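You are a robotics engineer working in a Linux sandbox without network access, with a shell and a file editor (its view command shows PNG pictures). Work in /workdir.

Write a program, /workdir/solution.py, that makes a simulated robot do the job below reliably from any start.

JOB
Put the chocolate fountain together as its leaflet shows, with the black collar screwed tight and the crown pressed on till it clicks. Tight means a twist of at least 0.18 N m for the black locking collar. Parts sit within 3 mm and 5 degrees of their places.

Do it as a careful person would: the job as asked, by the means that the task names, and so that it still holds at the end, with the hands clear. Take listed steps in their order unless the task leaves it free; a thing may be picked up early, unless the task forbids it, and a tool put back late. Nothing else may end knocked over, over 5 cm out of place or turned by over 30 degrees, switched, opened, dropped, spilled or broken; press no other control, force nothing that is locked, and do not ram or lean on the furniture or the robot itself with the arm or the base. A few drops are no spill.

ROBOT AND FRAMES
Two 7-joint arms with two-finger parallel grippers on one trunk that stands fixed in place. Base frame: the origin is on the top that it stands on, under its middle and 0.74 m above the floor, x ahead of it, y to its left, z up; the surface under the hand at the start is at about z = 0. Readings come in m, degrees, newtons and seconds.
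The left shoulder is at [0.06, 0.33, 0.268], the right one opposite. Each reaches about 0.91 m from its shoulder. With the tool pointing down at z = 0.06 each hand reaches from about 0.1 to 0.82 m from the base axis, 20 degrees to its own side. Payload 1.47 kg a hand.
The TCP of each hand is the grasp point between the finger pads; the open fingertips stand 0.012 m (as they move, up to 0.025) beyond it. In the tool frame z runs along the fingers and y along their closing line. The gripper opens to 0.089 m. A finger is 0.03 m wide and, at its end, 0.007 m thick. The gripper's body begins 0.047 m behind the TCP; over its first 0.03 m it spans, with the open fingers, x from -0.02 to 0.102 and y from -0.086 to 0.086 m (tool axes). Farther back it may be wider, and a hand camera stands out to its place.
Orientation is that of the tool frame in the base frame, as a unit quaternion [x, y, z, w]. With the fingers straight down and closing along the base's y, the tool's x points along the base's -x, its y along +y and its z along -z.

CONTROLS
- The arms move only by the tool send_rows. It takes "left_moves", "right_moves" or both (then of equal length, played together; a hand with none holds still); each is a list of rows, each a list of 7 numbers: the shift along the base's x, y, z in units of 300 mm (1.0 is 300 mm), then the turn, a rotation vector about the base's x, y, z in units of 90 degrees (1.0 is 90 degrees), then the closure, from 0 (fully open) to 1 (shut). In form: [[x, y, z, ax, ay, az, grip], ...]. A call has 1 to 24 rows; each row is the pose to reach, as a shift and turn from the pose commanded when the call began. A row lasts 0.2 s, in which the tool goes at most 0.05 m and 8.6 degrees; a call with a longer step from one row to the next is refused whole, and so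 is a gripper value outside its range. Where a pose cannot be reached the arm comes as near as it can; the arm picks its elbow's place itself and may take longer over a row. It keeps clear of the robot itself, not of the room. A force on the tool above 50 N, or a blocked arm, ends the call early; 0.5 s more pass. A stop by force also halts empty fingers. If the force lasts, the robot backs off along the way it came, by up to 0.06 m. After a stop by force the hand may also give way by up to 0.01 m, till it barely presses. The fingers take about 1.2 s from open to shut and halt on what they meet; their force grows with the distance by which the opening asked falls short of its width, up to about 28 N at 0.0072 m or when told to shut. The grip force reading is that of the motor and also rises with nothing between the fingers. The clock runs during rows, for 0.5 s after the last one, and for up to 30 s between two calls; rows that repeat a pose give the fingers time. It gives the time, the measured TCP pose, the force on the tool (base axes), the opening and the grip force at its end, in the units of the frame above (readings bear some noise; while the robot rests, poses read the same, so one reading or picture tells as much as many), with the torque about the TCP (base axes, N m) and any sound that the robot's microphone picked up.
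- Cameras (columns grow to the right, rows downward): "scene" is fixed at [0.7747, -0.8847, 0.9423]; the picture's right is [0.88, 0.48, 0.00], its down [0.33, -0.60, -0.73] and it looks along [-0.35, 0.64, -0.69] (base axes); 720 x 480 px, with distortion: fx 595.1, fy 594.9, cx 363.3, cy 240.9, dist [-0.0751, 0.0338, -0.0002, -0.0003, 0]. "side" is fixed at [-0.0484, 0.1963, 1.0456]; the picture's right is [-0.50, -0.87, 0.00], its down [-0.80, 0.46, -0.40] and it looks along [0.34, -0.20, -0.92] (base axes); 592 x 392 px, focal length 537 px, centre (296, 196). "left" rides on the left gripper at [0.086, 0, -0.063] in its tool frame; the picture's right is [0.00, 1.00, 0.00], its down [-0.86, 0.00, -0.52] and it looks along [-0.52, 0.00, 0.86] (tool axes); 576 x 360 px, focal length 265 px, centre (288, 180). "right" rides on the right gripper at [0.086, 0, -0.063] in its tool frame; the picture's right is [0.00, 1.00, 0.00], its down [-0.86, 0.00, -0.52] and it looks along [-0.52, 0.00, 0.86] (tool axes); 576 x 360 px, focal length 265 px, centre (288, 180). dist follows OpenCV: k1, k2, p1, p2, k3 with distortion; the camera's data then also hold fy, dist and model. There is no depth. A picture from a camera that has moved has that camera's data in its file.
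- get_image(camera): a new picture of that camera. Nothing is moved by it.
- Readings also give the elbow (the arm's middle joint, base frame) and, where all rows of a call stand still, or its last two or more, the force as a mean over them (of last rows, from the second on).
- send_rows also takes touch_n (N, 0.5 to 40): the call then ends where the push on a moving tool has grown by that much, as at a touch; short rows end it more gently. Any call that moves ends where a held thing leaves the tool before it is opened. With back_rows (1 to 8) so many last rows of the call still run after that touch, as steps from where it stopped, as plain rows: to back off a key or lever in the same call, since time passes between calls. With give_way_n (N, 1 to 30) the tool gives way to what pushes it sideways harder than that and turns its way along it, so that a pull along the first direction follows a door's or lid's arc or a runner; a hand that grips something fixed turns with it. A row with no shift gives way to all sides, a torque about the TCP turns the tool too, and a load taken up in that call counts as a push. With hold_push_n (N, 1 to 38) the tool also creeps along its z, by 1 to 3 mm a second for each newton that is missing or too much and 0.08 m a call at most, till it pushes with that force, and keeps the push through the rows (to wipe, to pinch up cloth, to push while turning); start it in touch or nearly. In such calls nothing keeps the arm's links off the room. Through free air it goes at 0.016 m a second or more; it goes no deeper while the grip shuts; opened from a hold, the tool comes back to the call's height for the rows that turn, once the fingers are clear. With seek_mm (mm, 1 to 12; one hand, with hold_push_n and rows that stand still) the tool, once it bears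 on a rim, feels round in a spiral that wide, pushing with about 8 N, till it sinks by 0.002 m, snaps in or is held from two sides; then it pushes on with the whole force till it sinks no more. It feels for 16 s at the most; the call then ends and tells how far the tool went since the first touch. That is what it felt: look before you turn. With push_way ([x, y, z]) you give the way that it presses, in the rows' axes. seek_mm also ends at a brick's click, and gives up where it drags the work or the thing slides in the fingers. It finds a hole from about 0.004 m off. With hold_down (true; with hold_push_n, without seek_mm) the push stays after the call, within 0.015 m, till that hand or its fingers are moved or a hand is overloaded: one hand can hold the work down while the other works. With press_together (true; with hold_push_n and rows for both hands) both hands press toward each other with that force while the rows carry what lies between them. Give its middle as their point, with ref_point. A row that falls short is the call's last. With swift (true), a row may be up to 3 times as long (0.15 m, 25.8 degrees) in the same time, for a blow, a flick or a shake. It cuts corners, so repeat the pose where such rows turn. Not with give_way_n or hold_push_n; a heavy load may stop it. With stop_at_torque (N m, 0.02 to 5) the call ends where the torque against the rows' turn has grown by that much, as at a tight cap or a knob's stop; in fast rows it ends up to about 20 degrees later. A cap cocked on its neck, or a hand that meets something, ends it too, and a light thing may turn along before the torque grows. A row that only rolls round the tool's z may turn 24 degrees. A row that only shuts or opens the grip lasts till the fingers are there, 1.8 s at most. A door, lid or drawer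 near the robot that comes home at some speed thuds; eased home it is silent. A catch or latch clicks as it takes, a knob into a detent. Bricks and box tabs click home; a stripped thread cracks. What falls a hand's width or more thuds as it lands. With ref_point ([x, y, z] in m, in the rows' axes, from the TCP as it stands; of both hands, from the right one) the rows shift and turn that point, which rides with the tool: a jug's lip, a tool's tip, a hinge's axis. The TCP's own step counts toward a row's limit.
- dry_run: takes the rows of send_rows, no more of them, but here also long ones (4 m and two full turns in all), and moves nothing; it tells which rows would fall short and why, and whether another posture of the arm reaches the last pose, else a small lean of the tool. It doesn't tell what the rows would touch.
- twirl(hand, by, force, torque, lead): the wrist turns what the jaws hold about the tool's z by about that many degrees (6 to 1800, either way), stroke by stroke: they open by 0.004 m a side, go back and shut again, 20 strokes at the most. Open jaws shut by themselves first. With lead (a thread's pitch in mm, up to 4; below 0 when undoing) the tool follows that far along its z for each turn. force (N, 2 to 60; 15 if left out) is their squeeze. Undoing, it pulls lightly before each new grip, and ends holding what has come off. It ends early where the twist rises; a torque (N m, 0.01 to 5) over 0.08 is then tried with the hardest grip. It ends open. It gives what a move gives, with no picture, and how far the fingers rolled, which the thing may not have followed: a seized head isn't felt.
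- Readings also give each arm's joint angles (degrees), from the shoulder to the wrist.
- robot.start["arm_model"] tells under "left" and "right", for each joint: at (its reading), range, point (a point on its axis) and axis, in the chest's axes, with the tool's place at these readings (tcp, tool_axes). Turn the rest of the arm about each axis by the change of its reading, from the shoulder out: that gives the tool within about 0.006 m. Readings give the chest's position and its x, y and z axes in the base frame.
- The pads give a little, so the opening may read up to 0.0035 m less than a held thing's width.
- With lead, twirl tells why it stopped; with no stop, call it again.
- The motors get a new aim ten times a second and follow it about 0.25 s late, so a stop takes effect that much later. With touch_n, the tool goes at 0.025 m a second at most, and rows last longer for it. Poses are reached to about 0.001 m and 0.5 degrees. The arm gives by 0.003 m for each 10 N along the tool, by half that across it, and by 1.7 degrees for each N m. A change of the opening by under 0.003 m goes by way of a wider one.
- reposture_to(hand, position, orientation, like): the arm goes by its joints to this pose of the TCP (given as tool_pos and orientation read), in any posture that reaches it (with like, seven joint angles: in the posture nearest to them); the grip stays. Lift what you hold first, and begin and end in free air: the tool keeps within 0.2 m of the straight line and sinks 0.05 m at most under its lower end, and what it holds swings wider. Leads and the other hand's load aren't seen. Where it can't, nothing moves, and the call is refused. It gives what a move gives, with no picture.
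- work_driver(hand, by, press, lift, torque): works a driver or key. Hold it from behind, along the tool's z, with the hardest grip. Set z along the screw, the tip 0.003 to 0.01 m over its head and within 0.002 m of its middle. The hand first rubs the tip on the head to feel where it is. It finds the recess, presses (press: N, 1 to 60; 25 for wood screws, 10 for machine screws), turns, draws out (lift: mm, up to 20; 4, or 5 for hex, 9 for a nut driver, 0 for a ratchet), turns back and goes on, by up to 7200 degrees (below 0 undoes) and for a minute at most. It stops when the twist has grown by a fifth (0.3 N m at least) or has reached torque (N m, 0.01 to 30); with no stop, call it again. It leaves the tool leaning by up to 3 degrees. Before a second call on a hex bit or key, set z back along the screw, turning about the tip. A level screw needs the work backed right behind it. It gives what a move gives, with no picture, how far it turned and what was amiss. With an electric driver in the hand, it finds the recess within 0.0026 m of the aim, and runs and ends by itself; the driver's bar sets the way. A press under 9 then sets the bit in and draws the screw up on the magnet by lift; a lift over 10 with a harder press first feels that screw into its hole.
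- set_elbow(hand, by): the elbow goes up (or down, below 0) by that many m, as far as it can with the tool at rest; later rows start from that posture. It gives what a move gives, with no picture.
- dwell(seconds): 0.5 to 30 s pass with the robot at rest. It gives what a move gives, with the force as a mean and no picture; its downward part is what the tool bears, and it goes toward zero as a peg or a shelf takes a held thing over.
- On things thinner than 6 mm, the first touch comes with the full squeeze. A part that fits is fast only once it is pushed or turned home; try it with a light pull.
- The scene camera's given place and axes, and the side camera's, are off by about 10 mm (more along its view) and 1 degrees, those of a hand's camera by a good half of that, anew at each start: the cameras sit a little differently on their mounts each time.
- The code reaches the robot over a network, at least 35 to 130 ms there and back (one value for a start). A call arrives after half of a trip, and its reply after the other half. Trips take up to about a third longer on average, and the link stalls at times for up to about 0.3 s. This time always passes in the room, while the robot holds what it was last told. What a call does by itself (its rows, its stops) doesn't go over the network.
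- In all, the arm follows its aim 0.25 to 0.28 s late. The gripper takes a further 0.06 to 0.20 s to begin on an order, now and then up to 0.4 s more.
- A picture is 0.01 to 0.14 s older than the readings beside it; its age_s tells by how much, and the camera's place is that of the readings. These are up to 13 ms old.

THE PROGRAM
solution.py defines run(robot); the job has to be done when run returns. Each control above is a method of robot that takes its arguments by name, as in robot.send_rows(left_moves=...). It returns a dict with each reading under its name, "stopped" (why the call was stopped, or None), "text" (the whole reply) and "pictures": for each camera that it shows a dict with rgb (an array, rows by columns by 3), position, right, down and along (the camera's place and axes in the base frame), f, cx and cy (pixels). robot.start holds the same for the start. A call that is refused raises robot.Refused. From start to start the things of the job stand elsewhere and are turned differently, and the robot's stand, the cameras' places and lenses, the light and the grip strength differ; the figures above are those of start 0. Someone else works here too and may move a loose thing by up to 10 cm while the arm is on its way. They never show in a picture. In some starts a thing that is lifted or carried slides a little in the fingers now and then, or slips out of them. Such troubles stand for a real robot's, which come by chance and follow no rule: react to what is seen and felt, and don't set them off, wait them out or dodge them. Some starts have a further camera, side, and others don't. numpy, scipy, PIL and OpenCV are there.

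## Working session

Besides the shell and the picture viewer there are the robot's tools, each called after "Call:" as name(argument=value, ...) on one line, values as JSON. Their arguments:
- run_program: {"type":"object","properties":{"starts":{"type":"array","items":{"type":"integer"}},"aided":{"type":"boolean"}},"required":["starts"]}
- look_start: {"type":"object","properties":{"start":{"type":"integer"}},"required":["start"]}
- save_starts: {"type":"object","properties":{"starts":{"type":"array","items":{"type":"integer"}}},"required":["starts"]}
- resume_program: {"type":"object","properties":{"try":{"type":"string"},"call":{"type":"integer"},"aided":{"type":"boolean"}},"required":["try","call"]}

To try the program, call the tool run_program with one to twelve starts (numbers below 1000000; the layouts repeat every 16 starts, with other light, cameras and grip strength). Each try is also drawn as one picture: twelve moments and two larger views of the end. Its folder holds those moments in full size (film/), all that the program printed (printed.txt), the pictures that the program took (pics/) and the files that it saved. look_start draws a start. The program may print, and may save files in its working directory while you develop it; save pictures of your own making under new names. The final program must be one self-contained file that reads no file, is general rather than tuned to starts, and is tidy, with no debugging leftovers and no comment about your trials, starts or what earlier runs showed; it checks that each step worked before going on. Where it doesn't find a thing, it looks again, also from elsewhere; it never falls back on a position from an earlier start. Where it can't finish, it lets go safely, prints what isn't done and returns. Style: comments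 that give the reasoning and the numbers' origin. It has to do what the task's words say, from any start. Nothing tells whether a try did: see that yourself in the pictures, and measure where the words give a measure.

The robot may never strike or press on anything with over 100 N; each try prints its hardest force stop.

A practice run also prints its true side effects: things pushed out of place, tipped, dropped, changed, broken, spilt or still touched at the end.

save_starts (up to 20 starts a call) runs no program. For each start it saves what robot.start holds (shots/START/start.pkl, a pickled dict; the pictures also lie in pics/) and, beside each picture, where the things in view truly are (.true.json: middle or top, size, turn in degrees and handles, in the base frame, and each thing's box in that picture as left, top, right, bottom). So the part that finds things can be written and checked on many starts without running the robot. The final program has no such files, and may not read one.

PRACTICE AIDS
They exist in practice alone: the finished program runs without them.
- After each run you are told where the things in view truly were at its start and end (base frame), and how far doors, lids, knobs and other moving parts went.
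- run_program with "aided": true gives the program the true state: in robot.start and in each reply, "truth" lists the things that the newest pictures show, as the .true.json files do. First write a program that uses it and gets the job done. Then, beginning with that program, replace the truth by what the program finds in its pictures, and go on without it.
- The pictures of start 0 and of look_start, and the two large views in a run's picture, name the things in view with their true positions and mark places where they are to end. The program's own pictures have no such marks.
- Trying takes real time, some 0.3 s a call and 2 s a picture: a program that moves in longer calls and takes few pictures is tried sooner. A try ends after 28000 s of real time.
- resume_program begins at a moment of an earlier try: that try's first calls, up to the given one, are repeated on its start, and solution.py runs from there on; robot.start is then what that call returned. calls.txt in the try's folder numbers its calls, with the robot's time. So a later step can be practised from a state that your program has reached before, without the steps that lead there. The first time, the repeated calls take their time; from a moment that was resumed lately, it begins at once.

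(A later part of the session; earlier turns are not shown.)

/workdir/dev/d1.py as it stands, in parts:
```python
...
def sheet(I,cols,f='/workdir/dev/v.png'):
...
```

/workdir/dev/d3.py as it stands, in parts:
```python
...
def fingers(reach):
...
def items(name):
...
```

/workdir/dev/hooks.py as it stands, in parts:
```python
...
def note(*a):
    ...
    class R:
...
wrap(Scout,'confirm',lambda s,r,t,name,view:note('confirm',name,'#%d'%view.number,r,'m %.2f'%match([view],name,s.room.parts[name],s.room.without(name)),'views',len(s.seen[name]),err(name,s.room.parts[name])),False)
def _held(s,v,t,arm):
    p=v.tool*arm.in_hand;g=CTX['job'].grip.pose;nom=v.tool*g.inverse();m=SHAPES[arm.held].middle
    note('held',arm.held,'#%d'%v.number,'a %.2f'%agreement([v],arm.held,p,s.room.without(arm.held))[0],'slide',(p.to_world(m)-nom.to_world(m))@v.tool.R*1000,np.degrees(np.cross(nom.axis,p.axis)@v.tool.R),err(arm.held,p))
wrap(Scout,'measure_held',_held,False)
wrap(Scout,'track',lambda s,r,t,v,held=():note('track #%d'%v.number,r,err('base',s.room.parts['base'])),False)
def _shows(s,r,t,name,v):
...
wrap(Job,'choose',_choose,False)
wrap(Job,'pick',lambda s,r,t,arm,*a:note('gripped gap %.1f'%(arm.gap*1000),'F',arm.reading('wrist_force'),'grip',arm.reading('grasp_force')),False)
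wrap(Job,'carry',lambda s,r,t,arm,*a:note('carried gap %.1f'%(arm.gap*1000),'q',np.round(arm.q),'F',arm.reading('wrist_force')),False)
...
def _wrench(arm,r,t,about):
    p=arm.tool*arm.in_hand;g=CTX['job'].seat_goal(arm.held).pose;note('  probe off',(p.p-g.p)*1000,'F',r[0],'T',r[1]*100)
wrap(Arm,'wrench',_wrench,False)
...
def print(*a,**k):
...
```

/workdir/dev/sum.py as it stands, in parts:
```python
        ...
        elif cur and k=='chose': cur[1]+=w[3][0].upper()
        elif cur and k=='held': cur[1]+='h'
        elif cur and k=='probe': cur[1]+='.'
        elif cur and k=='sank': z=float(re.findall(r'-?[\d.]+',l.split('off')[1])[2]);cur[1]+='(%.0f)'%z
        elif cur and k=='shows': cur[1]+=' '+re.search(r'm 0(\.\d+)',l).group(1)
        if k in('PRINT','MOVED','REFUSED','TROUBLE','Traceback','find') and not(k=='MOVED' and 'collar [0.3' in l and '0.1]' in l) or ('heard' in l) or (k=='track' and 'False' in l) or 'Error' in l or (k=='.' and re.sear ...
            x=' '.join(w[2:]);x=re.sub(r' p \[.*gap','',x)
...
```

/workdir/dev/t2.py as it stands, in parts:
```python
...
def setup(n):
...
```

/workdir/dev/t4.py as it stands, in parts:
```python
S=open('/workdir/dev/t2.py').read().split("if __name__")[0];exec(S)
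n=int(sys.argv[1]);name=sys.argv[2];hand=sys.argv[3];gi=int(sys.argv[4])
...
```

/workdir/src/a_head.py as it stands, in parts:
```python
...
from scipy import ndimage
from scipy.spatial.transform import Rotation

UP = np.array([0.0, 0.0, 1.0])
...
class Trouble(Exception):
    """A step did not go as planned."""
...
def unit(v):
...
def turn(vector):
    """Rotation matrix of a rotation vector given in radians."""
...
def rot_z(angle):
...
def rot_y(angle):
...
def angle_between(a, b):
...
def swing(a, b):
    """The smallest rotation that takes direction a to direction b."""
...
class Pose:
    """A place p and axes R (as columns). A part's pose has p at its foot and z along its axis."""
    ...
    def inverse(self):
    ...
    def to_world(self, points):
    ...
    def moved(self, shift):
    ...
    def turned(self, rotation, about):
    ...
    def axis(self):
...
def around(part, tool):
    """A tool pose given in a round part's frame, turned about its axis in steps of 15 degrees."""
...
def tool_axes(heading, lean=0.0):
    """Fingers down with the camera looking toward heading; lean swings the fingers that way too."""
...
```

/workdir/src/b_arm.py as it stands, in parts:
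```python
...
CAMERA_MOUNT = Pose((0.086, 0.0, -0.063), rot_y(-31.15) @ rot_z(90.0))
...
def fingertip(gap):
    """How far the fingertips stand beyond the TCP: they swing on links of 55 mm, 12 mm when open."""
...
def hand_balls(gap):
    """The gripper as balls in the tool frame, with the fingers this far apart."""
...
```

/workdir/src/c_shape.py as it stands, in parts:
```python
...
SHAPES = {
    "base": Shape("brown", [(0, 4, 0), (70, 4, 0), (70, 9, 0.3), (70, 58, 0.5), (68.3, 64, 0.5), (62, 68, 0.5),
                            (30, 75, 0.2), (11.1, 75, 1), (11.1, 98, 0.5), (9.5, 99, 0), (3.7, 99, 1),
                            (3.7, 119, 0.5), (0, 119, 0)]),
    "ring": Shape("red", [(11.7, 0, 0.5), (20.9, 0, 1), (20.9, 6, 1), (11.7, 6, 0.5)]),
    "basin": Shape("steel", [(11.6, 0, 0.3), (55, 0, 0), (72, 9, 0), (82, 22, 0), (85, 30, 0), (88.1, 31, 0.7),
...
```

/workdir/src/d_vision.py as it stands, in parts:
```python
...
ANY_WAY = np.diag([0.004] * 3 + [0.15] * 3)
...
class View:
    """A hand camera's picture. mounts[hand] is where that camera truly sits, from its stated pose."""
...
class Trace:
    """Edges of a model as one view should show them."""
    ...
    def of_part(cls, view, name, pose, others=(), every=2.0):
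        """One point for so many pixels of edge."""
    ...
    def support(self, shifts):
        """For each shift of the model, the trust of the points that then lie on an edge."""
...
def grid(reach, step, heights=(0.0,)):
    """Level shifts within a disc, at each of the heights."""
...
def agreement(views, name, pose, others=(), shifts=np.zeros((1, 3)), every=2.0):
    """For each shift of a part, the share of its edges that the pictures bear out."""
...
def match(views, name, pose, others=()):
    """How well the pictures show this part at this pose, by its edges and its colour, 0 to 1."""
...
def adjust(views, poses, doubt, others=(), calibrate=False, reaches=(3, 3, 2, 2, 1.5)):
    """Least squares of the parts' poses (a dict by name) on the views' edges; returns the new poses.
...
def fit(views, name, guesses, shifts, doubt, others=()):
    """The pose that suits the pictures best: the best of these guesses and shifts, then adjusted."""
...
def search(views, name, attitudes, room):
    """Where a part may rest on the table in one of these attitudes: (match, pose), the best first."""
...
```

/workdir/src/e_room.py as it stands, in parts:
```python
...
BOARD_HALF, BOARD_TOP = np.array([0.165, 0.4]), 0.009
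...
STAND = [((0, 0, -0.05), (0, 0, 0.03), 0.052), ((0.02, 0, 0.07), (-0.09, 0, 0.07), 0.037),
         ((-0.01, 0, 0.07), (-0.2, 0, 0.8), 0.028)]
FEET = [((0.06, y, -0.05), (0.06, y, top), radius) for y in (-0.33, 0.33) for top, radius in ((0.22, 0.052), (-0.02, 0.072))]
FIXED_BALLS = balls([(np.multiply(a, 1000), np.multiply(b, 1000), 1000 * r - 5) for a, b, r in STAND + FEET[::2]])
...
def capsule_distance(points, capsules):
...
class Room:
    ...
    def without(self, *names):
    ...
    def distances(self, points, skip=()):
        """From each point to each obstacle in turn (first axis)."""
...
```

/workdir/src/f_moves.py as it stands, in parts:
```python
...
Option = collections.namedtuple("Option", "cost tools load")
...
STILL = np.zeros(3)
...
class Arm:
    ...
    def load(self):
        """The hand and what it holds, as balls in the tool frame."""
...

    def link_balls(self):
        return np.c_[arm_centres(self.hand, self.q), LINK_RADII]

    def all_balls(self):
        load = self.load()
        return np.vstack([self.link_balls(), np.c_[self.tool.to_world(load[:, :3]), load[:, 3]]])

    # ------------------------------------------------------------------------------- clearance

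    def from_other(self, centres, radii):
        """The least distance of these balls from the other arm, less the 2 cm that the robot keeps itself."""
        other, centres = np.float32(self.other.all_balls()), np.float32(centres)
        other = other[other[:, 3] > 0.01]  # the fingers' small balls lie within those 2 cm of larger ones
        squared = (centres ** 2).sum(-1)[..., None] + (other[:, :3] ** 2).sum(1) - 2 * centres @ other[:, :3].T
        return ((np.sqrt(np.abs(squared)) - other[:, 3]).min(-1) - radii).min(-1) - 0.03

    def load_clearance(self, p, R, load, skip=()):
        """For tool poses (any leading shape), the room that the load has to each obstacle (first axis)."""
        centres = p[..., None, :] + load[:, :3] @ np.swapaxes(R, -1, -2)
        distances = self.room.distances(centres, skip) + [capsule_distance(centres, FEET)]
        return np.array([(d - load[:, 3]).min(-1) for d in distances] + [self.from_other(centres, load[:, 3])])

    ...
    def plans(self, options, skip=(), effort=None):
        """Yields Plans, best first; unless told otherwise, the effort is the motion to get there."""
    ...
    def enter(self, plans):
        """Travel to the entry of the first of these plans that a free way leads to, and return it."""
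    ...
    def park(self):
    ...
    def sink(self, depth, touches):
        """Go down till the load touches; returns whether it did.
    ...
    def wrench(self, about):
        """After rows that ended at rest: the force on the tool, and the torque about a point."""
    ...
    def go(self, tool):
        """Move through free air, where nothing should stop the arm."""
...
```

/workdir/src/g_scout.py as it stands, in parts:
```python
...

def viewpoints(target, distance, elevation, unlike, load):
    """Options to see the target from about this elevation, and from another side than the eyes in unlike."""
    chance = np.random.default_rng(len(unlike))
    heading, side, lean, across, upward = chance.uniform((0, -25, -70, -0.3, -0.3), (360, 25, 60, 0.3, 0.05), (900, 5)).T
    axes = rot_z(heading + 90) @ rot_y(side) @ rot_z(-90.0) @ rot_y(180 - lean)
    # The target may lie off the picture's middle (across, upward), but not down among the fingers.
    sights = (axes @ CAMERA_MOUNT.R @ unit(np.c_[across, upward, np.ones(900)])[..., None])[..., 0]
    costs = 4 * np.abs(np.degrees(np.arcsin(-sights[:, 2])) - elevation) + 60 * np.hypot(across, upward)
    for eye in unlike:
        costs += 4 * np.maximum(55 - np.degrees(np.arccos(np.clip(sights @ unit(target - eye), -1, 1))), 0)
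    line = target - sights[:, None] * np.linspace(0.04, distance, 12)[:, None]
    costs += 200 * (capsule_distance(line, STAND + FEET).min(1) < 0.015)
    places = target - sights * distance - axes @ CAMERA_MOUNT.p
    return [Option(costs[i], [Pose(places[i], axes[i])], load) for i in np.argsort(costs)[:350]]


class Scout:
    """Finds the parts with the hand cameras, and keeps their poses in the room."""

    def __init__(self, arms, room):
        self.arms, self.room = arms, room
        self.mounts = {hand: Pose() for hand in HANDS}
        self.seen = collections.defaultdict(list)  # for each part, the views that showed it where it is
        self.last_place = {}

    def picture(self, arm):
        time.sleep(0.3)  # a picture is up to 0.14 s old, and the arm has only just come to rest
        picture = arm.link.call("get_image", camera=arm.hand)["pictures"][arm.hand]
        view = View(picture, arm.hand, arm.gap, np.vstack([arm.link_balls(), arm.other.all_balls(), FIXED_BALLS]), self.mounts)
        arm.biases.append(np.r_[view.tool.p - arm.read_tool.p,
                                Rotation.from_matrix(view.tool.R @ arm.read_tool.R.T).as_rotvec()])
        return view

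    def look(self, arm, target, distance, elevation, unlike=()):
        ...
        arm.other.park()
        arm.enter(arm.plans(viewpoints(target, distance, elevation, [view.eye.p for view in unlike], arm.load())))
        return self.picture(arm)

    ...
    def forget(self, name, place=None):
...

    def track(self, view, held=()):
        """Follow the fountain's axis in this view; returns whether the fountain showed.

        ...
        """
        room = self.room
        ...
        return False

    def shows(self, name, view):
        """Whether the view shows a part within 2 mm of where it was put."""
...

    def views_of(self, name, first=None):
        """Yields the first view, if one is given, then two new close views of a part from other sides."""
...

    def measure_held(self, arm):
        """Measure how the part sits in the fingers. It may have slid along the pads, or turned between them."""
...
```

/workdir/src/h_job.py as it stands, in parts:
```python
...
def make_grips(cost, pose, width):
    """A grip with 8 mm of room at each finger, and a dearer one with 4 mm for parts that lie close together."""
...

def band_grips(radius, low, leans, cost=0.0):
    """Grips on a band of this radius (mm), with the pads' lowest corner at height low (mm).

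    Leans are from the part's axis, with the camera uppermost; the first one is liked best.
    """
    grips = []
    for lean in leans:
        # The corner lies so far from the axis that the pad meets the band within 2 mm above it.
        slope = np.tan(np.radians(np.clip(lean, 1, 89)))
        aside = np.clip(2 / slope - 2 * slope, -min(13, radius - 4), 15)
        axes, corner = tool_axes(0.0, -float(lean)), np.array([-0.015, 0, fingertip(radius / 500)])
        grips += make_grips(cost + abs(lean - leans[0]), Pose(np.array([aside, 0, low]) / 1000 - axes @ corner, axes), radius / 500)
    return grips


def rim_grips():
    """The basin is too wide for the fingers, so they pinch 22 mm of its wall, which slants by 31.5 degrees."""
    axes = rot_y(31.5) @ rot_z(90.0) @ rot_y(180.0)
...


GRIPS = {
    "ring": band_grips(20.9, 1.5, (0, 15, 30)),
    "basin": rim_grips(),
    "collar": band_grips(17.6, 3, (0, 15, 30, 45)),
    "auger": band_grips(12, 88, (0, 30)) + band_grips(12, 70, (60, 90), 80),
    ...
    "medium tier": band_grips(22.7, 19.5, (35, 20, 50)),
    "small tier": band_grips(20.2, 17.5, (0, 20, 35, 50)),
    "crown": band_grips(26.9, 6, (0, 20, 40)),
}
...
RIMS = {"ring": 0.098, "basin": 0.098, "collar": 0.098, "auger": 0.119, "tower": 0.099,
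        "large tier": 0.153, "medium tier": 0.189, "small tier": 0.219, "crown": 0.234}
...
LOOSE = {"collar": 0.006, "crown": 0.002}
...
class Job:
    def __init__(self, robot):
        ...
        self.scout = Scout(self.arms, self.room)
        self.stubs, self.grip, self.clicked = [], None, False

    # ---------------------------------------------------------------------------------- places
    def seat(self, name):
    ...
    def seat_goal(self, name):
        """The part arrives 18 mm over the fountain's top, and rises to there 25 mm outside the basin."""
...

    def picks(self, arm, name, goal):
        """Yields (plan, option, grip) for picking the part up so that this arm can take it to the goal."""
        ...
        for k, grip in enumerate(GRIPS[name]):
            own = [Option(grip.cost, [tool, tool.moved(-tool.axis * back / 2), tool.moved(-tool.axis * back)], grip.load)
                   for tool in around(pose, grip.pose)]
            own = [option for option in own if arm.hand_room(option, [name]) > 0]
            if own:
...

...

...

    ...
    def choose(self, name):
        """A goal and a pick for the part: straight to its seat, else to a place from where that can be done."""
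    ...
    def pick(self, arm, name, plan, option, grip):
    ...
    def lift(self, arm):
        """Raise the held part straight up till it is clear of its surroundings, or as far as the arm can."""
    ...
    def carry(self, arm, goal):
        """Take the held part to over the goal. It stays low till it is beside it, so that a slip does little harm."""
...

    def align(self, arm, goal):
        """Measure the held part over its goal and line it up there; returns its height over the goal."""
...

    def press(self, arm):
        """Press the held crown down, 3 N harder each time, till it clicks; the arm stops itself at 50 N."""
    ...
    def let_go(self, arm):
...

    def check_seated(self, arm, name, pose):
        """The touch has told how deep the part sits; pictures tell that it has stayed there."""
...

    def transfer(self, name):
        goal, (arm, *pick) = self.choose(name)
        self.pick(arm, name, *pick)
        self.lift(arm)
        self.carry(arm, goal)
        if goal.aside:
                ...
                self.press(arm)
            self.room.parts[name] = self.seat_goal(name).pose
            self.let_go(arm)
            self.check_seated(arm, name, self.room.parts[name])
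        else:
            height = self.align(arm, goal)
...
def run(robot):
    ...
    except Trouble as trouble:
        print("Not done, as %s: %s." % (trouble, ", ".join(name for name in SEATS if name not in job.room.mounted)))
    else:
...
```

```bash
cd /workdir; head -c 1500 runs/021_start0/log.txt; python3 - <<'E'
import pickle,re,collections
D=pickle.load(open('runs/021_start0/dry.pkl','rb'));print(len(D))
print(collections.Counter(re.sub(r'[\d.]+','#',d['text'])[:200] for d in D).most_common(8))
E
```

```text
right hand would fall short: row 3 (row 3: the arm would meet the robot's body; short by 0.061 m and 0.0 degrees; no clear posture reaches the last pose from here)
right hand would fall short: row 3 (row 3: the arm would meet the robot's body; short by 0.101 m and 0.0 degrees; no clear posture reaches the last pose from here)
right hand would fall short: row 3 (row 3: the arm would meet the other arm; short by 0.093 m and 0.0 degrees; no clear posture reaches the last pose from here)
right hand would fall short: row 3 (row 3: the arm would meet the robot's body; short by 0.101 m and 0.0 degrees; no clear posture reaches the last pose from here)
right hand would fall short: row 3 (row 3: the arm would meet the robot's body; short by 0.059 m and 0.0 degrees; no clear posture reaches the last pose from here)
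right hand would fall short: row 3 (row 3: the arm would meet the robot's body; short by 0.046 m and 0.0 degrees; no clear posture reaches the last pose from here)
right hand would fall short: row 3 (row 3: the arm would meet the robot's body; short by 0.044 m and 0.0 degrees; no clear posture reaches the last pose from here)
right hand would fall short: row 3 (row 3: the arm would meet the robot's body; short by 0.028 m and 0.0 degrees; no clear posture reaches the last pose from here)
right hand would fall short: row 3 (row 3: the arm would meet the robot's body; short by 0.029 m and 0.0 degrees; no clear posture reaches the last pose from here)
right hand would fall short211
[("right hand would fall short: row # (row #: the arm would meet the robot's body; short by # m and # degrees; no clear posture reaches the last pose from here)", 148), ('right hand would fall short: row # (row #: the arm would meet the other arm; short by # m and # degrees; no clear posture reaches the last pose from here)', 21), ('right hand would fall short: row #, #, # (row #: the arm would meet the other arm; short by # m and # degrees; no clear posture reaches the last pose from here)', 16), ('right hand would fall short: row #, # (row #: the arm would meet the other arm; short by # m and # degrees; no clear posture reaches the last pose from here)', 7), ("right hand would fall short: row # (row #: the arm would meet the robot's body; short by # m and # degrees; no clear posture reaches the last pose from here; it does with the tool turned by [#, #, -#]", 5), ('every row is in reach', 5), ("right hand would fall short: row # (row #: the arm would meet the robot's body; short by # m and # degrees; no clear posture reaches the last pose from here; it does with the tool turned by [-#, #, #]", 4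), ("right hand would fall short: row # (row #: the arm would meet the robot's body; short by # m and # degrees; no clear posture reaches the last pose from here; it does with the tool turned by [#, #, #] ", 2)]
```

```bash
cd /workdir; cat > dev/t6.py <<'E'
exec(open('/workdir/dev/r0.py').read());import re
np.set_printoptions(precision=0,suppress=True,linewidth=200)
D=pickle.load(open('runs/021_start0/dry.pkl','rb'));S=[]
for d in D:
    m=re.match(r"right hand would fall short: row 3 \(row 3: the arm would meet the robot's body; short by ([\d.]+) m",d['text'])
    if not m: continue
    A=Pose(*d['A']);T=Pose(d['B']+unit(A.p-d['B'])*float(m.group(1)),A.R);H=hand_balls(d['gap']);hc=T.to_world(H[:,:3])
    dist=capsule_distance(hc,FEET if d['aim'][1] else STAND)-H[:,3];k=dist.argmin()
    rel=hc[k]-[*d['aim'],0];S.append((d['aim'][1],d['gap'],tuple(np.int32(H[k,:3]*1e3*[1,np.sign(H[k,1]),1])),dist[k]*1e3,hc[k,2]*1e3,np.degrees(np.arctan2(rel[1],rel[0])),T))
import collections
G=collections.defaultdict(list)
for s in S: G[s[0],s[1],tuple(map(int,s[2]))].append(s[3:6])
for k in sorted(G): print(k,' '.join('%.0f(z%.0f,b%.0f)'%x for x in sorted(G[k],key=lambda x:x[2])[:9]))
pickle.dump([(s[0],s[1],s[6].p,s[6].R) for s in S],open('/tmp/lim.pkl','wb'))
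E
python3 dev/t6.py
```

```text
(-0.33, 0.05, (-12, 28, 19)) 26(z55,b-48) 27(z55,b-41) 21(z95,b-41) 28(z95,b-35) 24(z95,b-32) 32(z55,b-20) 29(z95,b-18) 29(z95,b-11) 30(z95,b-8)
(-0.33, 0.089, (-12, 48, 8)) 30(z63,b-57) 20(z103,b-44) 28(z63,b-38) 24(z103,b-12) 35(z63,b-11) 25(z103,b-5) 24(z103,b-2) 24(z103,b2) 24(z103,b9)
(0, 0.05, (-45, 0, -92)) -0(z117,b-22) -22(z92,b-18) -19(z92,b-0) -9(z92,b22) -4(z92,b42)
(0, 0.05, (-12, 28, 19)) -0(z55,b-32) -6(z55,b-14) 5(z30,b-5) 4(z50,b19) 4(z30,b27) 7(z50,b30) 6(z30,b33) 3(z30,b33) 3(z30,b36)
(0, 0.05, (-10, 31, -14)) 1(z74,b-28) -2(z74,b14) 2(z74,b37)
(0, 0.05, (-10, 31, 5)) -7(z90,b6) 3(z60,b7)
(0, 0.05, (-6, 28, 19)) -12(z91,b-8)
(0, 0.05, (-3, 28, 19)) -10(z85,b18)
(0, 0.05, (0, 9, -69)) 0(z104,b16)
(0, 0.05, (0, 22, -95)) 7(z182,b2) 9(z167,b15)
(0, 0.05, (0, 28, -69)) -7(z95,b-40)
(0, 0.05, (0, 44, -32)) -10(z92,b-16) -4(z88,b-2)
(0, 0.05, (0, 51, -39)) -9(z74,b-15) -8(z88,b-2) -12(z74,b25) -5(z99,b36)
(0, 0.05, (0, 58, -46)) -14(z100,b-10) -15(z75,b21) -1(z100,b73)
(0, 0.05, (0, 66, -53)) -12(z97,b-37) -17(z97,b-19) -21(z88,b12) -14(z88,b31) 1(z106,b101)
(0, 0.05, (12, 28, 19)) -13(z78,b-1) -12(z81,b36)
(0, 0.05, (94, 0, -83)) 1(z143,b-28) -5(z52,b2) 31(z92,b75)
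(0, 0.089, (-45, 0, -108)) 21(z171,b-27) 12(z171,b41)
(0, 0.089, (-12, 48, 8)) -15(z63,b-0) -6(z91,b43) 0(z99,b81) 3(z34,b90)
(0, 0.089, (0, 28, -69)) -1(z120,b-31) -5(z120,b22)
(0, 0.089, (0, 80, -64)) 3(z146,b-50) -28(z81,b4) -20(z91,b10) -18(z91,b15)
(0, 0.089, (3, 48, 8)) -11(z92,b-19)
(0, 0.089, (12, 48, 8)) -9(z51,b70)
(0.33, 0.05, (-45, 0, -92)) 16(z127,b-14)
(0.33, 0.05, (-12, 28, 19)) 13(z95,b-82) 14(z25,b-68) 18(z30,b-64) 30(z90,b-44) 21(z30,b-38) 32(z55,b-37) 15(z25,b-37) 34(z50,b-19) 36(z55,b-12)
(0.33, 0.05, (-10, 31, 5)) 21(z60,b-72)
(0.33, 0.05, (0, 10, -130)) 64(z148,b-58)
(0.33, 0.05, (0, 66, -53)) 24(z81,b-115) 14(z81,b-93) 10(z106,b-88) 20(z81,b-63) 32(z106,b-60) 22(z72,b-55) 15(z106,b-49) 26(z81,b-32) 25(z97,b-29)
(0.33, 0.05, (94, 0, -83)) 20(z219,b-47) 15(z154,b-16) 27(z179,b10) 12(z183,b28)
(0.33, 0.089, (-12, 48, 8)) 15(z34,b-83) 23(z34,b-33)
(0.33, 0.089, (0, 80, -64)) 7(z156,b-56) 11(z125,b-41) 17(z116,b-11) 19(z116,b38)
(0.33, 0.089, (12, 48, 8)) 30(z59,b-44)
(0.33, 0.089, (94, 0, -83)) 17(z143,b-35) 15(z118,b-34) 17(z143,b-1)
```

```bash
cd /workdir; grep -E "probe|sank|held|track" runs/020_start1/log.txt | cut -c10-170 | head -24; echo; grep -E "probe|sank|held" runs/020_start8/log.txt | cut -c10-170 | sed -n 3,11p; echo;  grep -E "probe|sank|held" runs/020_start2/log.txt | cut -c10-170; echo; grep -E "probe|sank|held" runs/020_start3/log.txt | cut -c10-170 | sed -n 15,30p
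```

```text
    track #13 True at [333.4  52.2  68.5] tilt 0.0 ERR [-1.6  0.2 -0.5] dt 0
    held ring #13 a 0.70 slide [-0.6  0.1  0.1] [-1.1  0.7  0. ] at [334.6  53.2 147.3] tilt 1.3 ERR [-1.4  0.2 -0.7] dt 0
    sank ring True off [-1.1 -0.2  6.8]
      probe off [-1.  -0.4  9.2] F [ 4.7  0.7 -2.6] T [-1.6 -6.9 -3.6]
      probe off [-0.9  0.3  4.3] F [ 1.  -1.8 -0.6] T [-4.3 -5.7 -7.2]
      probe off [-1.  -0.5  3.9] F [ 0.3  0.3 -0. ] T [ 3.3 -2.3 -1.9]
      probe off [-1.2  0.   6.2] F [ 3.  -1.   1.8] T [ -5.6 -10.7   0. ]
      probe off [-1.  -0.   4.1] F [ 1.  -0.4  0.4] T [-1.3 -3.7  0. ]
      probe off [-1.2 -0.2  6.9] F [ 3.6 -1.9  2.7] T [ -9.  -13.8   2.1]
    sank ring True off [-1.2 -0.   5.2]
      probe off [-1.4 -0.3  5.8] F [ 5.5  0.9 -3.5] T [  3.7 -11.1  -0.5]
      probe off [-1.1 -0.   3.3] F [ 1.  -0.4  0.6] T [ 0.7 -3.7  0. ]
      probe off [-1.2  0.1  4.6] F [2.9 0.4 1.7] T [  3.1 -11.7  -0.8]
      probe off [-1.2  0.   4.9] F [3.  0.9 1.6] T [  0.4 -10.6  -2.8]
      probe off [-1.  -0.5  5.9] F [3.5 2.  1.3] T [  6.6 -13.5   1.6]
      probe off [-1.3 -0.3  4.7] F [2.7 0.7 1.8] T [ 3.2 -9.5 -0.7]
    sank ring True off [-1.1 -0.9  0.7]
    track #14 True at [333.4  51.8  68.5] tilt 0.0 ERR [-1.6 -0.2 -0.5] dt 0
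    track #16 True at [334.6  49.4  68.5] tilt 0.0 ERR [-0.4 -2.6 -0.5] dt 0
    held basin #16 a 0.63 slide [-1.6  0.4  2.1] [-0.8 -0.1 -0. ] at [334.4  54.5 161.4] tilt 0.7 ERR [ 0.4  0.5 -1.6] dt 1
    sank basin True off [-0.9  0.8  4.6]
      probe off [-0.9  0.7  6.4] F [ 0.3  2.9 -2.3] T [10.4 -1.  -0.8]
      probe off [-1.3  0.3  2.3] F [ 0.1  3.  -0.9] T [ 9.8 -1.1  2.2]
    sank basin True off [-1.9  0.  -3.2]

    held basin #16 a 0.63 slide [-1.7  0.9 -0.8] [-0.7  0.   0. ] at [383.2  51.  163.9] tilt 1.1 ERR [ 1.2 -0.  -1.1] dt -1
    sank basin True off [-1.7  1.8  8. ]
      probe off [-1.7  2.3  9.5] F [-1.4 -4.  -3.4] T [-11.2   3.5  -0.3]
      probe off [-1.2  2.4  5. ] F [-2.  -2.4 -0.5] T [-6.7  6.2 -1.4]
      probe off [-1.5  2.5  4.4] F [-2.  -2.5 -1.2] T [-11.7   4.3  -0.1]
      probe off [-2.1  2.4  6.4] F [-1.7 -3.6 -0.8] T [-13.    6.1  -5.3]
      probe off [-2.2  2.7  6.2] F [-1.2 -2.3 -0.9] T [-8.3 -1.2 -2.7]
      probe off [-1.9  2.7  6. ] F [-2.8 -2.1 -0.7] T [-7.   7.7  6.1]
    sank basin True off [-0.8  3.2 -3.6]

    held ring #13 a 0.72 slide [-1.4  0.   0.1] [-0.9  1.6  0. ] at [334.9  -0.  149.2] tilt 1.6 ERR [-0.1 -1.  -0.8] dt 1
    sank ring True off [-0.3  0.6 21.3]
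      probe off [-0.1  0.5 23.3] F [0.1 0.2 0.2] T [-0.9 -1.  -1. ]
      probe off [-0.4 -0.1 19. ] F [-0.1  0.4 -0.1] T [-2.7 -0.9  0. ]
    sank ring True off [-0.4  0.5 -0. ]
    held basin #16 a 0.68 slide [-0.9 -0.6 -0.1] [ 0.4 -0.4  0.3] at [335.2   1.4 164.1] tilt 0.7 ERR [ 0.2 -1.6 -0.9] dt -0
    sank basin True off [-0.6 -0.9 11.2]
      probe off [-0.5 -0.6 12. ] F [-1.3 -2.3 -2.4] T [-4.4  4.1 -1.3]
      probe off [-0.  -0.7  9.1] F [-1.7 -2.  -0.9] T [-10.7   1.5   0.1]
    sank basin True off [-0.2 -0.7  5.7]
      probe off [-0.4 -0.4  7.4] F [-1.5 -2.1 -2.5] T [-2.  -0.   2.3]
      probe off [-0.2 -0.6  4. ] F [-1.6 -2.4 -0.7] T [-7.4  4.6 -1.5]
      probe off [-0.5 -0.6  3.7] F [-0.3 -0.5 -1.8] T [-0.9  0.4 -0.1]
    sank basin True off [-0.3 -0.5 -1.5]

    sank auger True off [-0.2 -1.  -1.4]
    held tower #28 a 0.70 slide [ 3.3 -0.   1.2] [-0.   5.2 -0. ] at [386.3  -0.6 332.9] tilt 5.2 ERR [ 1.3 -3.6  2.9] dt 4
    sank tower True off [-5.   0.7 26.8]
      probe off [-4.7  0.  27.4] F [-3.6 -0.9 -2.8] T [-1.8  9.7  5.7]
      probe off [-4.7  0.2 24.5] F [-3.9 -0.6  0.4] T [-6.9  8.2  1. ]
      probe off [-4.5  0.1 25.2] F [-4.4 -0.5  0.7] T [-0.7  8.7  4.4]
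      probe off [-4.4  0.3 24.5] F [-5.7 -1.9  0.9] T [-7.5 11.6  1.4]
      probe off [-4.1 -0.2 24.6] F [-4.4 -0.6  0.2] T [-5.1 12.8  6.4]
      probe off [-4.2 -0.5 24.4] F [-3.7  0.1 -0.3] T [-5.8  4.2  1.4]
    sank tower True off [-4.3 -0.7 19.9]
      probe off [-4.6 -0.8 20.4] F [-3.3  0.  -2.2] T [-0.4  6.9  1.4]
      probe off [-4.3 -0.6 19.8] F [-4.7 -0.6  4.9] T [-3.3  4.   2.2]
      probe off [-4.4 -1.  19.8] F [-5.7 -0.2  5.8] T [-8.4  8.4  3.9]
      probe off [-4.  -1.6 19.5] F [-5.2 -0.1  6.5] T [-4.2 10.4  3.8]
      probe off [-3.9 -1.9 19.6] F [-3.2  0.   3.9] T [0.2 5.  3.8]
      probe off [-3.9 -2.1 19.6] F [-5.  -0.6  4.9] T [ 0.1 12.4  3.7]
```

```bash
cd /workdir; cat > dev/ed.py <<'E'
def sub(f,a,b,n=1):
    f='/workdir/'+f;s=open(f).read();assert s.count(a)>=1,(f,a);open(f,'w').write(s.replace(a,b) if n==0 else s.replace(a,b,n))
def between(f,a,b,new):
    f='/workdir/'+f;s=open(f).read();i=s.index(a);j=s.index(b,i+1) if b else len(s);open(f,'w').write(s[:i]+new+s[j:])
E
python3 - <<'E'
exec(open('/workdir/dev/ed.py').read())
F,G,H='src/f_moves.py','src/g_scout.py','src/h_job.py'
sub(F,"distances = self.room.distances(centres, skip) + [capsule_distance(centres, FEET)]",
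      "# The robot itself keeps a hand 0.015 to 0.035 m from the arms' feet.\n        distances = self.room.distances(centres, skip) + [capsule_distance(centres, FEET) - 0.02]")
between(F,"    def all_balls","    # ------------------------------------------------------------------------------- clearance",'''    def all_balls(self, bare=False):
        load = hand_balls(self.gap) if bare else self.load()
        return np.vstack([self.link_balls(), np.c_[self.tool.to_world(load[:, :3]), load[:, 3]]])

''')
sub(G,"view = View(picture, arm.hand, arm.gap, np.vstack([arm.link_balls(), arm.other.all_balls(), FIXED_BALLS]), self.mounts)",
      "robot_balls = np.vstack([arm.link_balls(), arm.other.all_balls(bare=True), FIXED_BALLS])\n        view = View(picture, arm.hand, arm.gap, robot_balls, self.mounts)")
between(G,"def viewpoints","class Scout",'''def viewpoints(arm, target, distance, elevation, unlike):
    """Options to see the target from about this elevation, and from another side than the eyes in unlike."""
    chance = np.random.default_rng(len(unlike))
    heading, side, lean, across, upward = chance.uniform((0, -25, -70, -0.3, -0.3), (360, 25, 90, 0.3, 0.05), (1100, 5)).T
    axes = rot_z(heading + 90) @ rot_y(side) @ rot_z(-90.0) @ rot_y(180 - lean)
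    # The target may lie off the picture's middle (across, upward), but not down among the fingers.
    sights = (axes @ CAMERA_MOUNT.R @ unit(np.c_[across, upward, np.ones_like(side)])[..., None])[..., 0]
    costs = 4 * np.abs(np.degrees(np.arcsin(-sights[:, 2])) - elevation) + 60 * np.hypot(across, upward)
    for eye in unlike:
        costs += 4 * np.maximum(55 - np.degrees(np.arccos(np.clip(sights @ unit(target - eye), -1, 1))), 0)
    line, other = target - sights[:, None] * np.linspace(0.06, distance, 12)[:, None], arm.other.all_balls(bare=True)
    costs += 200 * (capsule_distance(line, STAND + FEET).min(1) < 0.015)
    costs += 200 * ((distance_matrix(line.reshape(-1, 3), other[:, :3]) - other[:, 3]).reshape(len(line), -1).min(1) < 0.015)
    places, load = target - sights * distance - axes @ CAMERA_MOUNT.p, arm.load()
    return [Option(costs[i], [Pose(places[i], axes[i])], load) for i in np.argsort(costs)[:350]]


''')
sub('src/a_head.py',"from scipy.spatial.transform","from scipy.spatial import distance_matrix\nfrom scipy.spatial.transform")
sub(G,"arm.enter(arm.plans(viewpoints(target, distance, elevation, [view.eye.p for view in unlike], arm.load())))","arm.enter(arm.plans(viewpoints(arm, target, distance, elevation, [view.eye.p for view in unlike])))")
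between(G,"    def track(self","    def shows",'''    def track(self, views, names, held=()):
        """Follow the fountain's axis by the named parts on it; returns whether they showed.

        A held part is measured in the same pictures, so that the cameras' own errors drop out.
        """
        def best(start, reach, step):
            parts = {name: pose.moved(start * (name in names)) for name, pose in self.room.parts.items()}
            traces = [Trace.of_part(view, name, parts[name], [item for item in parts.items() if item[0] != name] + list(held), 3.0)
                      for view in views for name in names]
            shifts = grid(reach, step)
            scores = sum(trace.support(shifts) for trace in traces) / (sum(trace.trust.sum() for trace in traces) + 30)
            return scores.max(), start + shifts[scores.argmax()]

        # It scores 0.5 to 0.75 where it stands and up to 0.42 elsewhere. Someone may have moved it by 0.1 m.
        score, shift = best(np.zeros(3), 0.004, 0.0004)
        if score < 0.45:
            score, shift = best(best(np.zeros(3), 0.11, 0.002)[1], 0.006, 0.0005)
            if score < 0.53:
                return False
        self.room.parts.update({name: self.room.parts[name].moved(shift) for name in names})
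        return True

''')
between(G,"    def measure_held",None,'''    def measure_held(self, arm, from_beside):
        """Measure how the part sits in the fingers. It may have slid along the pads, or turned between them.

        The hand's own camera sees that foreshortened; the other hand's can see it squarely, from beside.
        """
        name, middle = arm.held, SHAPES[arm.held].middle
        views, others = [self.picture(arm)], self.room.without(name)
        tool, doubt = views[0].tool, ANY_WAY / 3
        pose, (x, y, z) = tool * arm.in_hand, tool.R.T
        if from_beside:
            target, ahead = pose.to_world(middle / 2), np.cross(y, UP)
            with contextlib.suppress(Blocked):
                arm.other.enter(arm.other.plans(viewpoints(arm.other, target, 0.28, 25, [target + ahead, target - ahead])))
                views.append(self.picture(arm.other))
        near = adjust(views, {name: pose}, doubt, others, reaches=(5, 4, 3, 2, 2, 1.5))[name]
        if agreement(views, name, near, others)[0] < 0.7:
            pads = tool.to_world(UP * (fingertip(arm.gap) - 0.008))
            guesses = [pose.turned(turn(y * np.radians(angle)), pads) for angle in range(-30, 31, 3)]
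            far = fit(views, name, guesses, grid(0.012, 0.001)[:, :2] @ [x, z], doubt, others)
            if agreement(views, name, far, others)[0] > agreement(views, name, near, others)[0] + 0.03:
                near = far
        arm.in_hand = tool.inverse() * near
        self.track(views, self.room.mounted, [(name, near)])
        return views
''')
# grips
between(H,"def band_grips","def rim_grips",'''def band_grips(radius, low, leans, cost=0.0):
    """Grips on a band of this radius (mm), with the pads' lowest corner at height low (mm).

    Leans are from the part's axis, with the camera uppermost, or lowermost if below 0; the first is liked best.
    """
    grips = []
    for lean in leans:
        # The corner lies so far from the axis that the pad meets the band within 2 mm above it.
        slope, side = np.tan(np.radians(np.clip(abs(lean), 1, 89))), -1 if lean < 0 else 1
        aside = side * np.clip(2 / slope - 2 * slope, -min(13, radius - 4), 15)
        axes, corner = tool_axes(0.0, -float(lean)), np.array([-0.015 * side, 0, fingertip(radius / 500)])
        pose = Pose(np.array([aside, 0, low]) / 1000 - axes @ corner, axes)
        grips += make_grips(cost + abs(lean - leans[0]), pose, radius / 500)
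    return grips


''')
sub(H,'"ring": band_grips(20.9, 1.5, (0, 15, 30))','"ring": band_grips(20.9, 1.5, (0, 15, 30, -20))')
sub(H,'band_grips(17.6, 3, (0, 15, 30, 45))','band_grips(17.6, 3, (0, 15, 30, 45, -15, -30))')
sub(H,'band_grips(20.2, 17.5, (0, 20, 35, 50))','band_grips(20.2, 17.5, (0, 20, 35, 50, -20))')
sub(H,'band_grips(26.9, 6, (0, 20, 40))','band_grips(26.9, 6, (0, 20, 40, -15, -30))')
sub(H,"self.stubs, self.grip, self.clicked = [], None, False","self.stubs, self.grip, self.clicked = [], None, False\n        self.failed = []  # (arm, tool pose) of picks that went wrong")
sub(H,'''            own = [Option(grip.cost, [tool, tool.moved(-tool.axis * back / 2), tool.moved(-tool.axis * back)], grip.load)
                   for tool in around(pose, grip.pose)]
''','''            own = [Option(grip.cost + 150 * self.failures(arm, tool),
                          [tool.moved(-tool.axis * back * share) for share in (0, 0.5, 1)], grip.load)
                   for tool in around(pose, grip.pose)]
''')
sub(H,"    def picks(self",'''    def failures(self, arm, tool):
        """How often a pick much like this one has gone wrong: within 2 cm and some 20 degrees."""
        return sum(arm is other and np.linalg.norm(tool.p - tried.p) < 0.02 and np.linalg.norm(tool.R - tried.R) < 0.5
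                   for other, tried in self.failed)

    def picks(self''')
sub(H,'''        goal, (arm, *pick) = self.choose(name)
        self.pick(arm, name, *pick)
        self.lift(arm)
''','''        goal, (arm, plan, option, grip) = self.choose(name)
        self.failed.append((arm, option.tools[0]))
        self.pick(arm, name, plan, option, grip)
        self.lift(arm)
        self.failed.pop()
''')
between(H,"    def align(self","    def press(self",'''    def align(self, arm, goal, doubt=False):
        """Measure the held part over its goal and line it up there; returns its height over the goal."""
        for _ in range(3):
            # The tower's mouth nearly touches the camera of the hand that holds it, and hides the rest.
            self.scout.measure_held(arm, from_beside=doubt or arm.held == "tower")
            pose, part = self.seat_goal(arm.held).pose if goal.aside else goal.pose, arm.tool * arm.in_hand
            if angle_between(part.axis, pose.axis) < 6 and np.linalg.norm((part.p - pose.p)[:2]) < 0.02:
                arm.go(Pose(pose.p + UP * (goal.rise - 0.008), swing(part.axis, pose.axis) @ part.R) * arm.in_hand.inverse())
                return (arm.tool * arm.in_hand).p[2] - pose.p[2]
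            arm.other.park()
            self.carry(arm, goal._replace(pose=pose))
            doubt = True
        raise Trouble("the %s does not stay put in the fingers" % arm.held)

    @staticmethod
    def load_on(arm):
        """The force on the held part, and the torque about a point on its axis 3 cm over its foot.

        About that point a rim's push from below, and a wall's or chamfer's from the side, turn it the same way.
        """
        return arm.wrench((arm.tool * arm.in_hand).to_world(UP * 0.03))

    def feel_in(self, arm, idle):
        """The part is caught: press with some 5 N, and step toward the side that bears till none does."""
        rows = [-UP * 0.0015] + [-UP * 0.0025] * 4
        for _ in range(6):
            arm.shift(rows)
            force, torque = self.load_on(arm) - idle
            if force[2] < 1.5 and np.hypot(*force[:2]) < 2:
                return
            step = 0.001 * unit(np.cross(UP, torque))
            rows = [UP * 0.0045] + [step + UP * rise for rise in (0.0045, 0.0025, 0.001, 0, 0, 0, 0)]

    def insert(self, arm, name):
        """Lower the held part over its rim and onto its seat, by feel."""
        goal = self.seat_goal(name)
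        rim = BOARD_TOP + RIMS[name] - goal.pose.p[2]
        for attempt in range(3):
            short = self.align(arm, goal, doubt=attempt > 0)
            arm.shift([STILL] * 3)
            idle, bottom = self.load_on(arm), arm.tool.p[2] - short
            for _ in range(3):
                touched = arm.sink(short + 0.007, [short - rim, short, short + 0.004])
                if arm.tool.p[2] < bottom + 0.003:
                    break
                self.feel_in(arm, idle)
                short = arm.tool.p[2] - bottom
            if touched and arm.tool.p[2] < bottom + 0.003:
                return
            arm.go(Pose([*arm.tool.p[:2], bottom + goal.rise], arm.tool.R))
        raise Trouble("the %s does not go down" % name)

''')
between(H,"    def check_seated","    def transfer",'''    def check_seated(self, arm, name, loose=0.0):
        """Let go of a part on the fountain. Touch has told how deep it sits; pictures tell that it stays there."""
        self.room.parts[name] = self.seat(name).moved(UP * loose)
        self.let_go(arm)
        for view in self.scout.views_of(name, self.scout.picture(arm)):
            if self.scout.track([view], self.room.mounted + [name]) and self.scout.shows(name, view):
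                return
        self.scout.forget(name)
        raise Trouble("the %s is not seen in its place" % name)

''')
sub(H,'''            self.room.parts[name] = self.seat_goal(name).pose
            self.let_go(arm)
            self.check_seated(arm, name, self.room.parts[name])
''','''            self.check_seated(arm, name, 0 if self.clicked else LOOSE.get(name, 0))
''')
sub(H,'''        self.let_go(arm)
        self.check_seated(arm, "collar", seat)
''','''        self.check_seated(arm, "collar")
''')
sub(H,'''        self.let_go(arm)
        self.check_seated(arm, "crown", self.seat("crown"))
''','''        self.check_seated(arm, "crown")
''')
K='dev/hooks.py'
sub(K,"def _held(s,v,t,arm):\n","def _held(s,V,t,arm,**k):\n    v=V[0]\n")
sub(K,"'a %.2f'%agreement([v],arm.held,p,s.room.without(arm.held))[0]","'a',*['%.2f'%agreement([u],arm.held,p,s.room.without(arm.held))[0] for u in V]")
sub(K,"lambda s,r,t,v,held=():note('track #%d'%v.number","lambda s,r,t,v,*a:note('track #%d'%v[-1].number")
sub(K,"note('  probe off'","note('  probe off'")
sub(K,"lambda s,r,t,arm,*a:note('gripped","lambda s,r,t,arm,*a:note('gripped")
sub('dev/sum.py',"cur[1]+='h'","cur[1]+='h';idle=True")
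sub('dev/sum.py',"cur[1]+='.'","cur[1]+='.'*(not idle);idle=False")
sub('dev/sum.py',"if k in('PRINT','MOVED','REFUSED','TROUBLE','Traceback','find')","if k in('PRINT','MOVED','Traceback','find')")
sub('dev/sum.py',"or ('heard' in l)","or ('heard' in l and 'snap' not in l)")
sub('dev/sum.py',"re.search('stopped|left the',l) and 'twirl' not in l","re.search('stopped|left the|out of reach',l) and not re.search('twirl|changed by',l)")
E
cat dev/t2.py dev/par.sh; cat dev/lay.py | head -20
```

```text
# offline: plans for all parts from the true layouts
exec(open('/workdir/dev/d1.py').read().replace("'abcde'","'abcdefgh'"))
class Stub:
    class Refused(Exception): pass
    def __init__(s):
        s.start={}
        for h in HANDS:
            q=PARKED[h].copy();q[6]=-140;p,R=forward(h,q);s.start.update({h+'_joint angles':q,h+'_tool_pos':p,h+'_orientation':Rotation.from_matrix(R).as_quat(),h+'_finger_gap':.088})
def setup(n):
    T=layout(n);job=Job(Stub());job.room.board=np.array(T['board']['centre'][:2]);P=job.room.parts
    for k in ['base',*SEATS]: P[k]=true_pose(k,T[k])
    P.update(exact(T));job.stubs=np.array([P[k].p[:2] for k in ('ring','auger')]);return job,T
if __name__=='__main__':
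  for n in map(int,sys.argv[1:]):
    job,T=setup(n);out=[];t0=time.time()
    for name in SEATS:
        t=time.time()
        try:
            goal,(arm,plan,option,grip)=job.choose(name)
            out.append('%s %s%.0f l%.0f w%.0f%s%s %.0fs'%(name[:3],arm.hand[0],plan.cost,angle_between(grip.pose.axis,-UP),grip.width*1000,'n'*int(grip.opening-grip.width<.01),'' if goal.aside else ' STAGE',time.time()-t))
        except Trouble as e: out.append(name+' FAIL')
        job.room.parts[name]=job.seat(name);job.mounted.append(name)
    print(n,' | '.join(out),flush=True)
#!/bin/bash
# par.sh script list1 list2
export OMP_NUM_THREADS=1 OPENBLAS_NUM_THREADS=1
cd /workdir; python3 $1 $2 > /tmp/a.txt 2>&1 & python3 $1 $3 > /tmp/b.txt 2>&1; wait; cat /tmp/a.txt /tmp/b.txt
import json
def layout(n):
    T={}
    for f in glob.glob(f'/workdir/shots/{n}/pics/*.true.json'):
        T.update(things(json.load(open(f))))
    return T
def true_pose(n,t):
    c=np.array(t['centre']);h=SHAPES[n].height
    if n=='base': c=c+[.005,0,0];c[2]=.009;return Pose(c)
    if n=='tower' and t['tilt']>45:
        y=t['yaw']-90 if t['yaw']>0 else t['yaw']+90
        R=rot_z(float(y))@rot_y(-float(t['tilt']))
    else: R=rot_y(-float(t['tilt']))
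    return Pose(c-R[:,2]*h/2,R)
```

```bash
cd /workdir; python3 - <<'E'
exec(open('/workdir/dev/ed.py').read())
sub('src/g_scout.py',"                views.append(self.picture(arm.other))\n","                views.append(self.picture(arm.other))\n            arm.other.park()\n")
sub('src/h_job.py',"            arm.other.park()\n            self.carry(arm, goal._replace","            self.carry(arm, goal._replace")
sub('dev/t2.py',"job.mounted","job.room.mounted")
E
time dev/par.sh dev/t2.py "0 1 2 3 4 6 7 8" "5 9 10 11 12 13 14 15"
```

```text
0 rin r123 l0 w42 4s | bas l46 l32 w7 1s | col r112 l0 w35 6s | aug l41 l0 w24 2s | tow l170 l75 w42 3s | lar r98 l55 w51 2s | med r107 l35 w45 2s | sma l141 l0 w40 3s | cro r125 l20 w54 3s
1 rin r126 l0 w42 3s | bas l53 l32 w7 1s | col r199 l30 w35 2s | aug l46 l0 w24 2s | tow l140 l90 w47 STAGE 8s | lar r107 l55 w51 2s | med r113 l35 w45 2s | sma l164 l50 w40 3s | cro r97 l15 w54 3s
2 rin r129 l0 w42 2s | bas l50 l32 w7 1s | col r257 l45 w35 2s | aug l39 l0 w24 3s | tow r116 l60 w36 4s | lar r106 l55 w51 2s | med l147 l50 w45 1s | sma l172 l35 w40 3s | cro r132 l40 w54 3s
3 rin r123 l0 w42 3s | bas l46 l32 w7 1s | col r105 l0 w35 5s | aug l41 l0 w24 2s | tow l133 l60 w36 4s | lar r98 l55 w51 2s | med r107 l35 w45 2s | sma l159 l50 w40 3s | cro r154 l30 w54 1s
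4 rin r123 l0 w42 3s | bas l46 l32 w7 1s | col l113 l15 w35 6s | aug l41 l0 w24 3s | tower FAIL | lar r98 l55 w51 2s | med r107 l35 w45 2s | sma l159 l20 w40 3s | cro r100 l20 w54 3s
6 rin r122 l0 w42 3s | bas l46 l32 w7 1s | col r99 l0 w35 4s | aug l40 l0 w24 2s | tow l147 l75 w42 3s | lar r101 l55 w51 2s | med r107 l35 w45 2s | sma l152 l35 w40 3s | cro r128 l20 w54 2s
7 rin r123 l0 w42 3s | bas l46 l32 w7 1s | col r110 l0 w35 4s | aug l41 l0 w24 2s | tow l231 l75 w42 3s | lar r98 l55 w51 2s | med r107 l35 w45 2s | sma l166 l50 w40 2s | cro r117 l20 w54 3s
8 rin r122 l0 w42 3s | bas l46 l32 w7 1s | col r176 l45 w35 4s | aug l40 l0 w24 2s | tow l164 l75 w42 3s | lar r101 l55 w51 2s | med r107 l35 w45 3s | sma l153 l20 w40 3s | cro r123 l30 w54 2s
5 rin r123 l0 w42 5s | bas l46 l32 w7 1s | col r104 l0 w35 4s | aug l41 l0 w24 2s | tower FAIL | lar r98 l55 w51 2s | med r107 l35 w45 2s | sma l153 l20 w40 3s | cro r116 l20 w54 3s
9 rin r123 l0 w42 3s | bas l46 l32 w7 1s | col r105 l0 w35 3s | aug l41 l0 w24 2s | tow l171 l75 w42 3s | lar r98 l55 w51 2s | med r107 l35 w45 2s | sma l120 l0 w40 3s | cro r113 l20 w54 2s
10 rin r123 l0 w42 3s | bas l46 l32 w7 1s | col r115 l0 w35 4s | aug l41 l0 w24 2s | tow l111 l60 w36 5s | lar r98 l55 w51 2s | med r107 l35 w45 2s | sma l160 l35 w40 3s | cro r121 l20 w54 3s
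11 rin r122 l0 w42 3s | bas l49 l32 w7 1s | col r112 l0 w35 3s | aug l35 l0 w24 2s | tow r132 l75 w36 4s | lar r100 l55 w51 2s | med r108 l35 w45 2s | sma l123 l0 w40 3s | cro r126 l30 w54 2s
12 rin r123 l0 w42 3s | bas l46 l32 w7 1s | col l118 l15 w35 4s | aug l41 l0 w24 2s | tow l187 l75 w42 2s | lar r98 l55 w51 1s | med r107 l35 w45 2s | sma l166 l50 w40 2s | cro r90 l0 w54 3s
13 rin r123 l0 w42 3s | bas l46 l32 w7 1s | col r115 l0 w35 4s | aug l41 l0 w24 2s | tow l220 l75 w42 3s | lar r98 l55 w51 3s | med r107 l35 w45 2s | sma l145 l20 w40 3s | cro r125 l20 w54 3s
14 rin r126 l0 w42 4s | bas l53 l32 w7 1s | col r104 l0 w35 4s | aug l46 l0 w24 2s | tow l228 l75 w42 4s | lar r107 l55 w51 3s | med r113 l35 w45 2s | sma l171 l50 w40 4s | cro r264 l30 w54 1s
15 rin r122 l0 w42 4s | bas l49 l32 w7 1s | col l110 l15 w35 5s | aug l35 l0 w24 3s | tow r114 l75 w36 4s | lar r100 l55 w51 2s | med r108 l35 w45 2s | sma l151 l20 w40 3s | cro r85 l0 w54 3s
real	4m9.374s
user	7m41.376s
sys	0m20.117s
```

```bash
cd /workdir; cat > dev/t7.py <<'E'
exec(open('/workdir/dev/t2.py').read().split("if __name__")[0])
I=[]
for n in map(int,sys.argv[1:]):
    job,T=setup(n);im=np.full((400,420,3),255,np.uint8);px=lambda p:(int(210-p[1]*470),int(330-p[0]*470*1.0))
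    b=job.room.board;cv2.rectangle(im,px(b-BOARD_HALF),px(b+BOARD_HALF),(200,200,120),1)
    for a,c,r in STAND[:2]+FEET: cv2.line(im,px(a),px(c),(180,180,180),int(2*r*470))
    for k,p in job.room.parts.items():
        for q in p.to_world(SHAPES[k].cover[:,:3]): cv2.circle(im,px(q),1,(0,0,255) if k=='tower' else (0,0,0),-1)
    t=job.room.parts['tower'];cv2.circle(im,px(t.p),4,(255,0,0),-1);cv2.putText(im,str(n),(5,20),0,.6,(0,0,0));I.append(im)
    print(n,'tower foot',t.p.round(3),'axis',t.axis.round(2))
sheet(I,3)
E
python3 dev/t7.py 1 4 5 7 14 2
```

```text
1 tower foot [ 0.1  -0.08  0.03] axis [-1.    0.07 -0.07]
4 tower foot [ 0.15 -0.2   0.03] axis [-0.99 -0.12 -0.07]
5 tower foot [ 0.17 -0.21  0.03] axis [-1.    0.   -0.07]
7 tower foot [ 0.14 -0.16  0.03] axis [-0.99 -0.12 -0.07]
14 tower foot [ 0.11 -0.14  0.03] axis [-1.   -0.07 -0.07]
2 tower foot [0.12 0.01 0.  ] axis [-0.  0.  1.]
```

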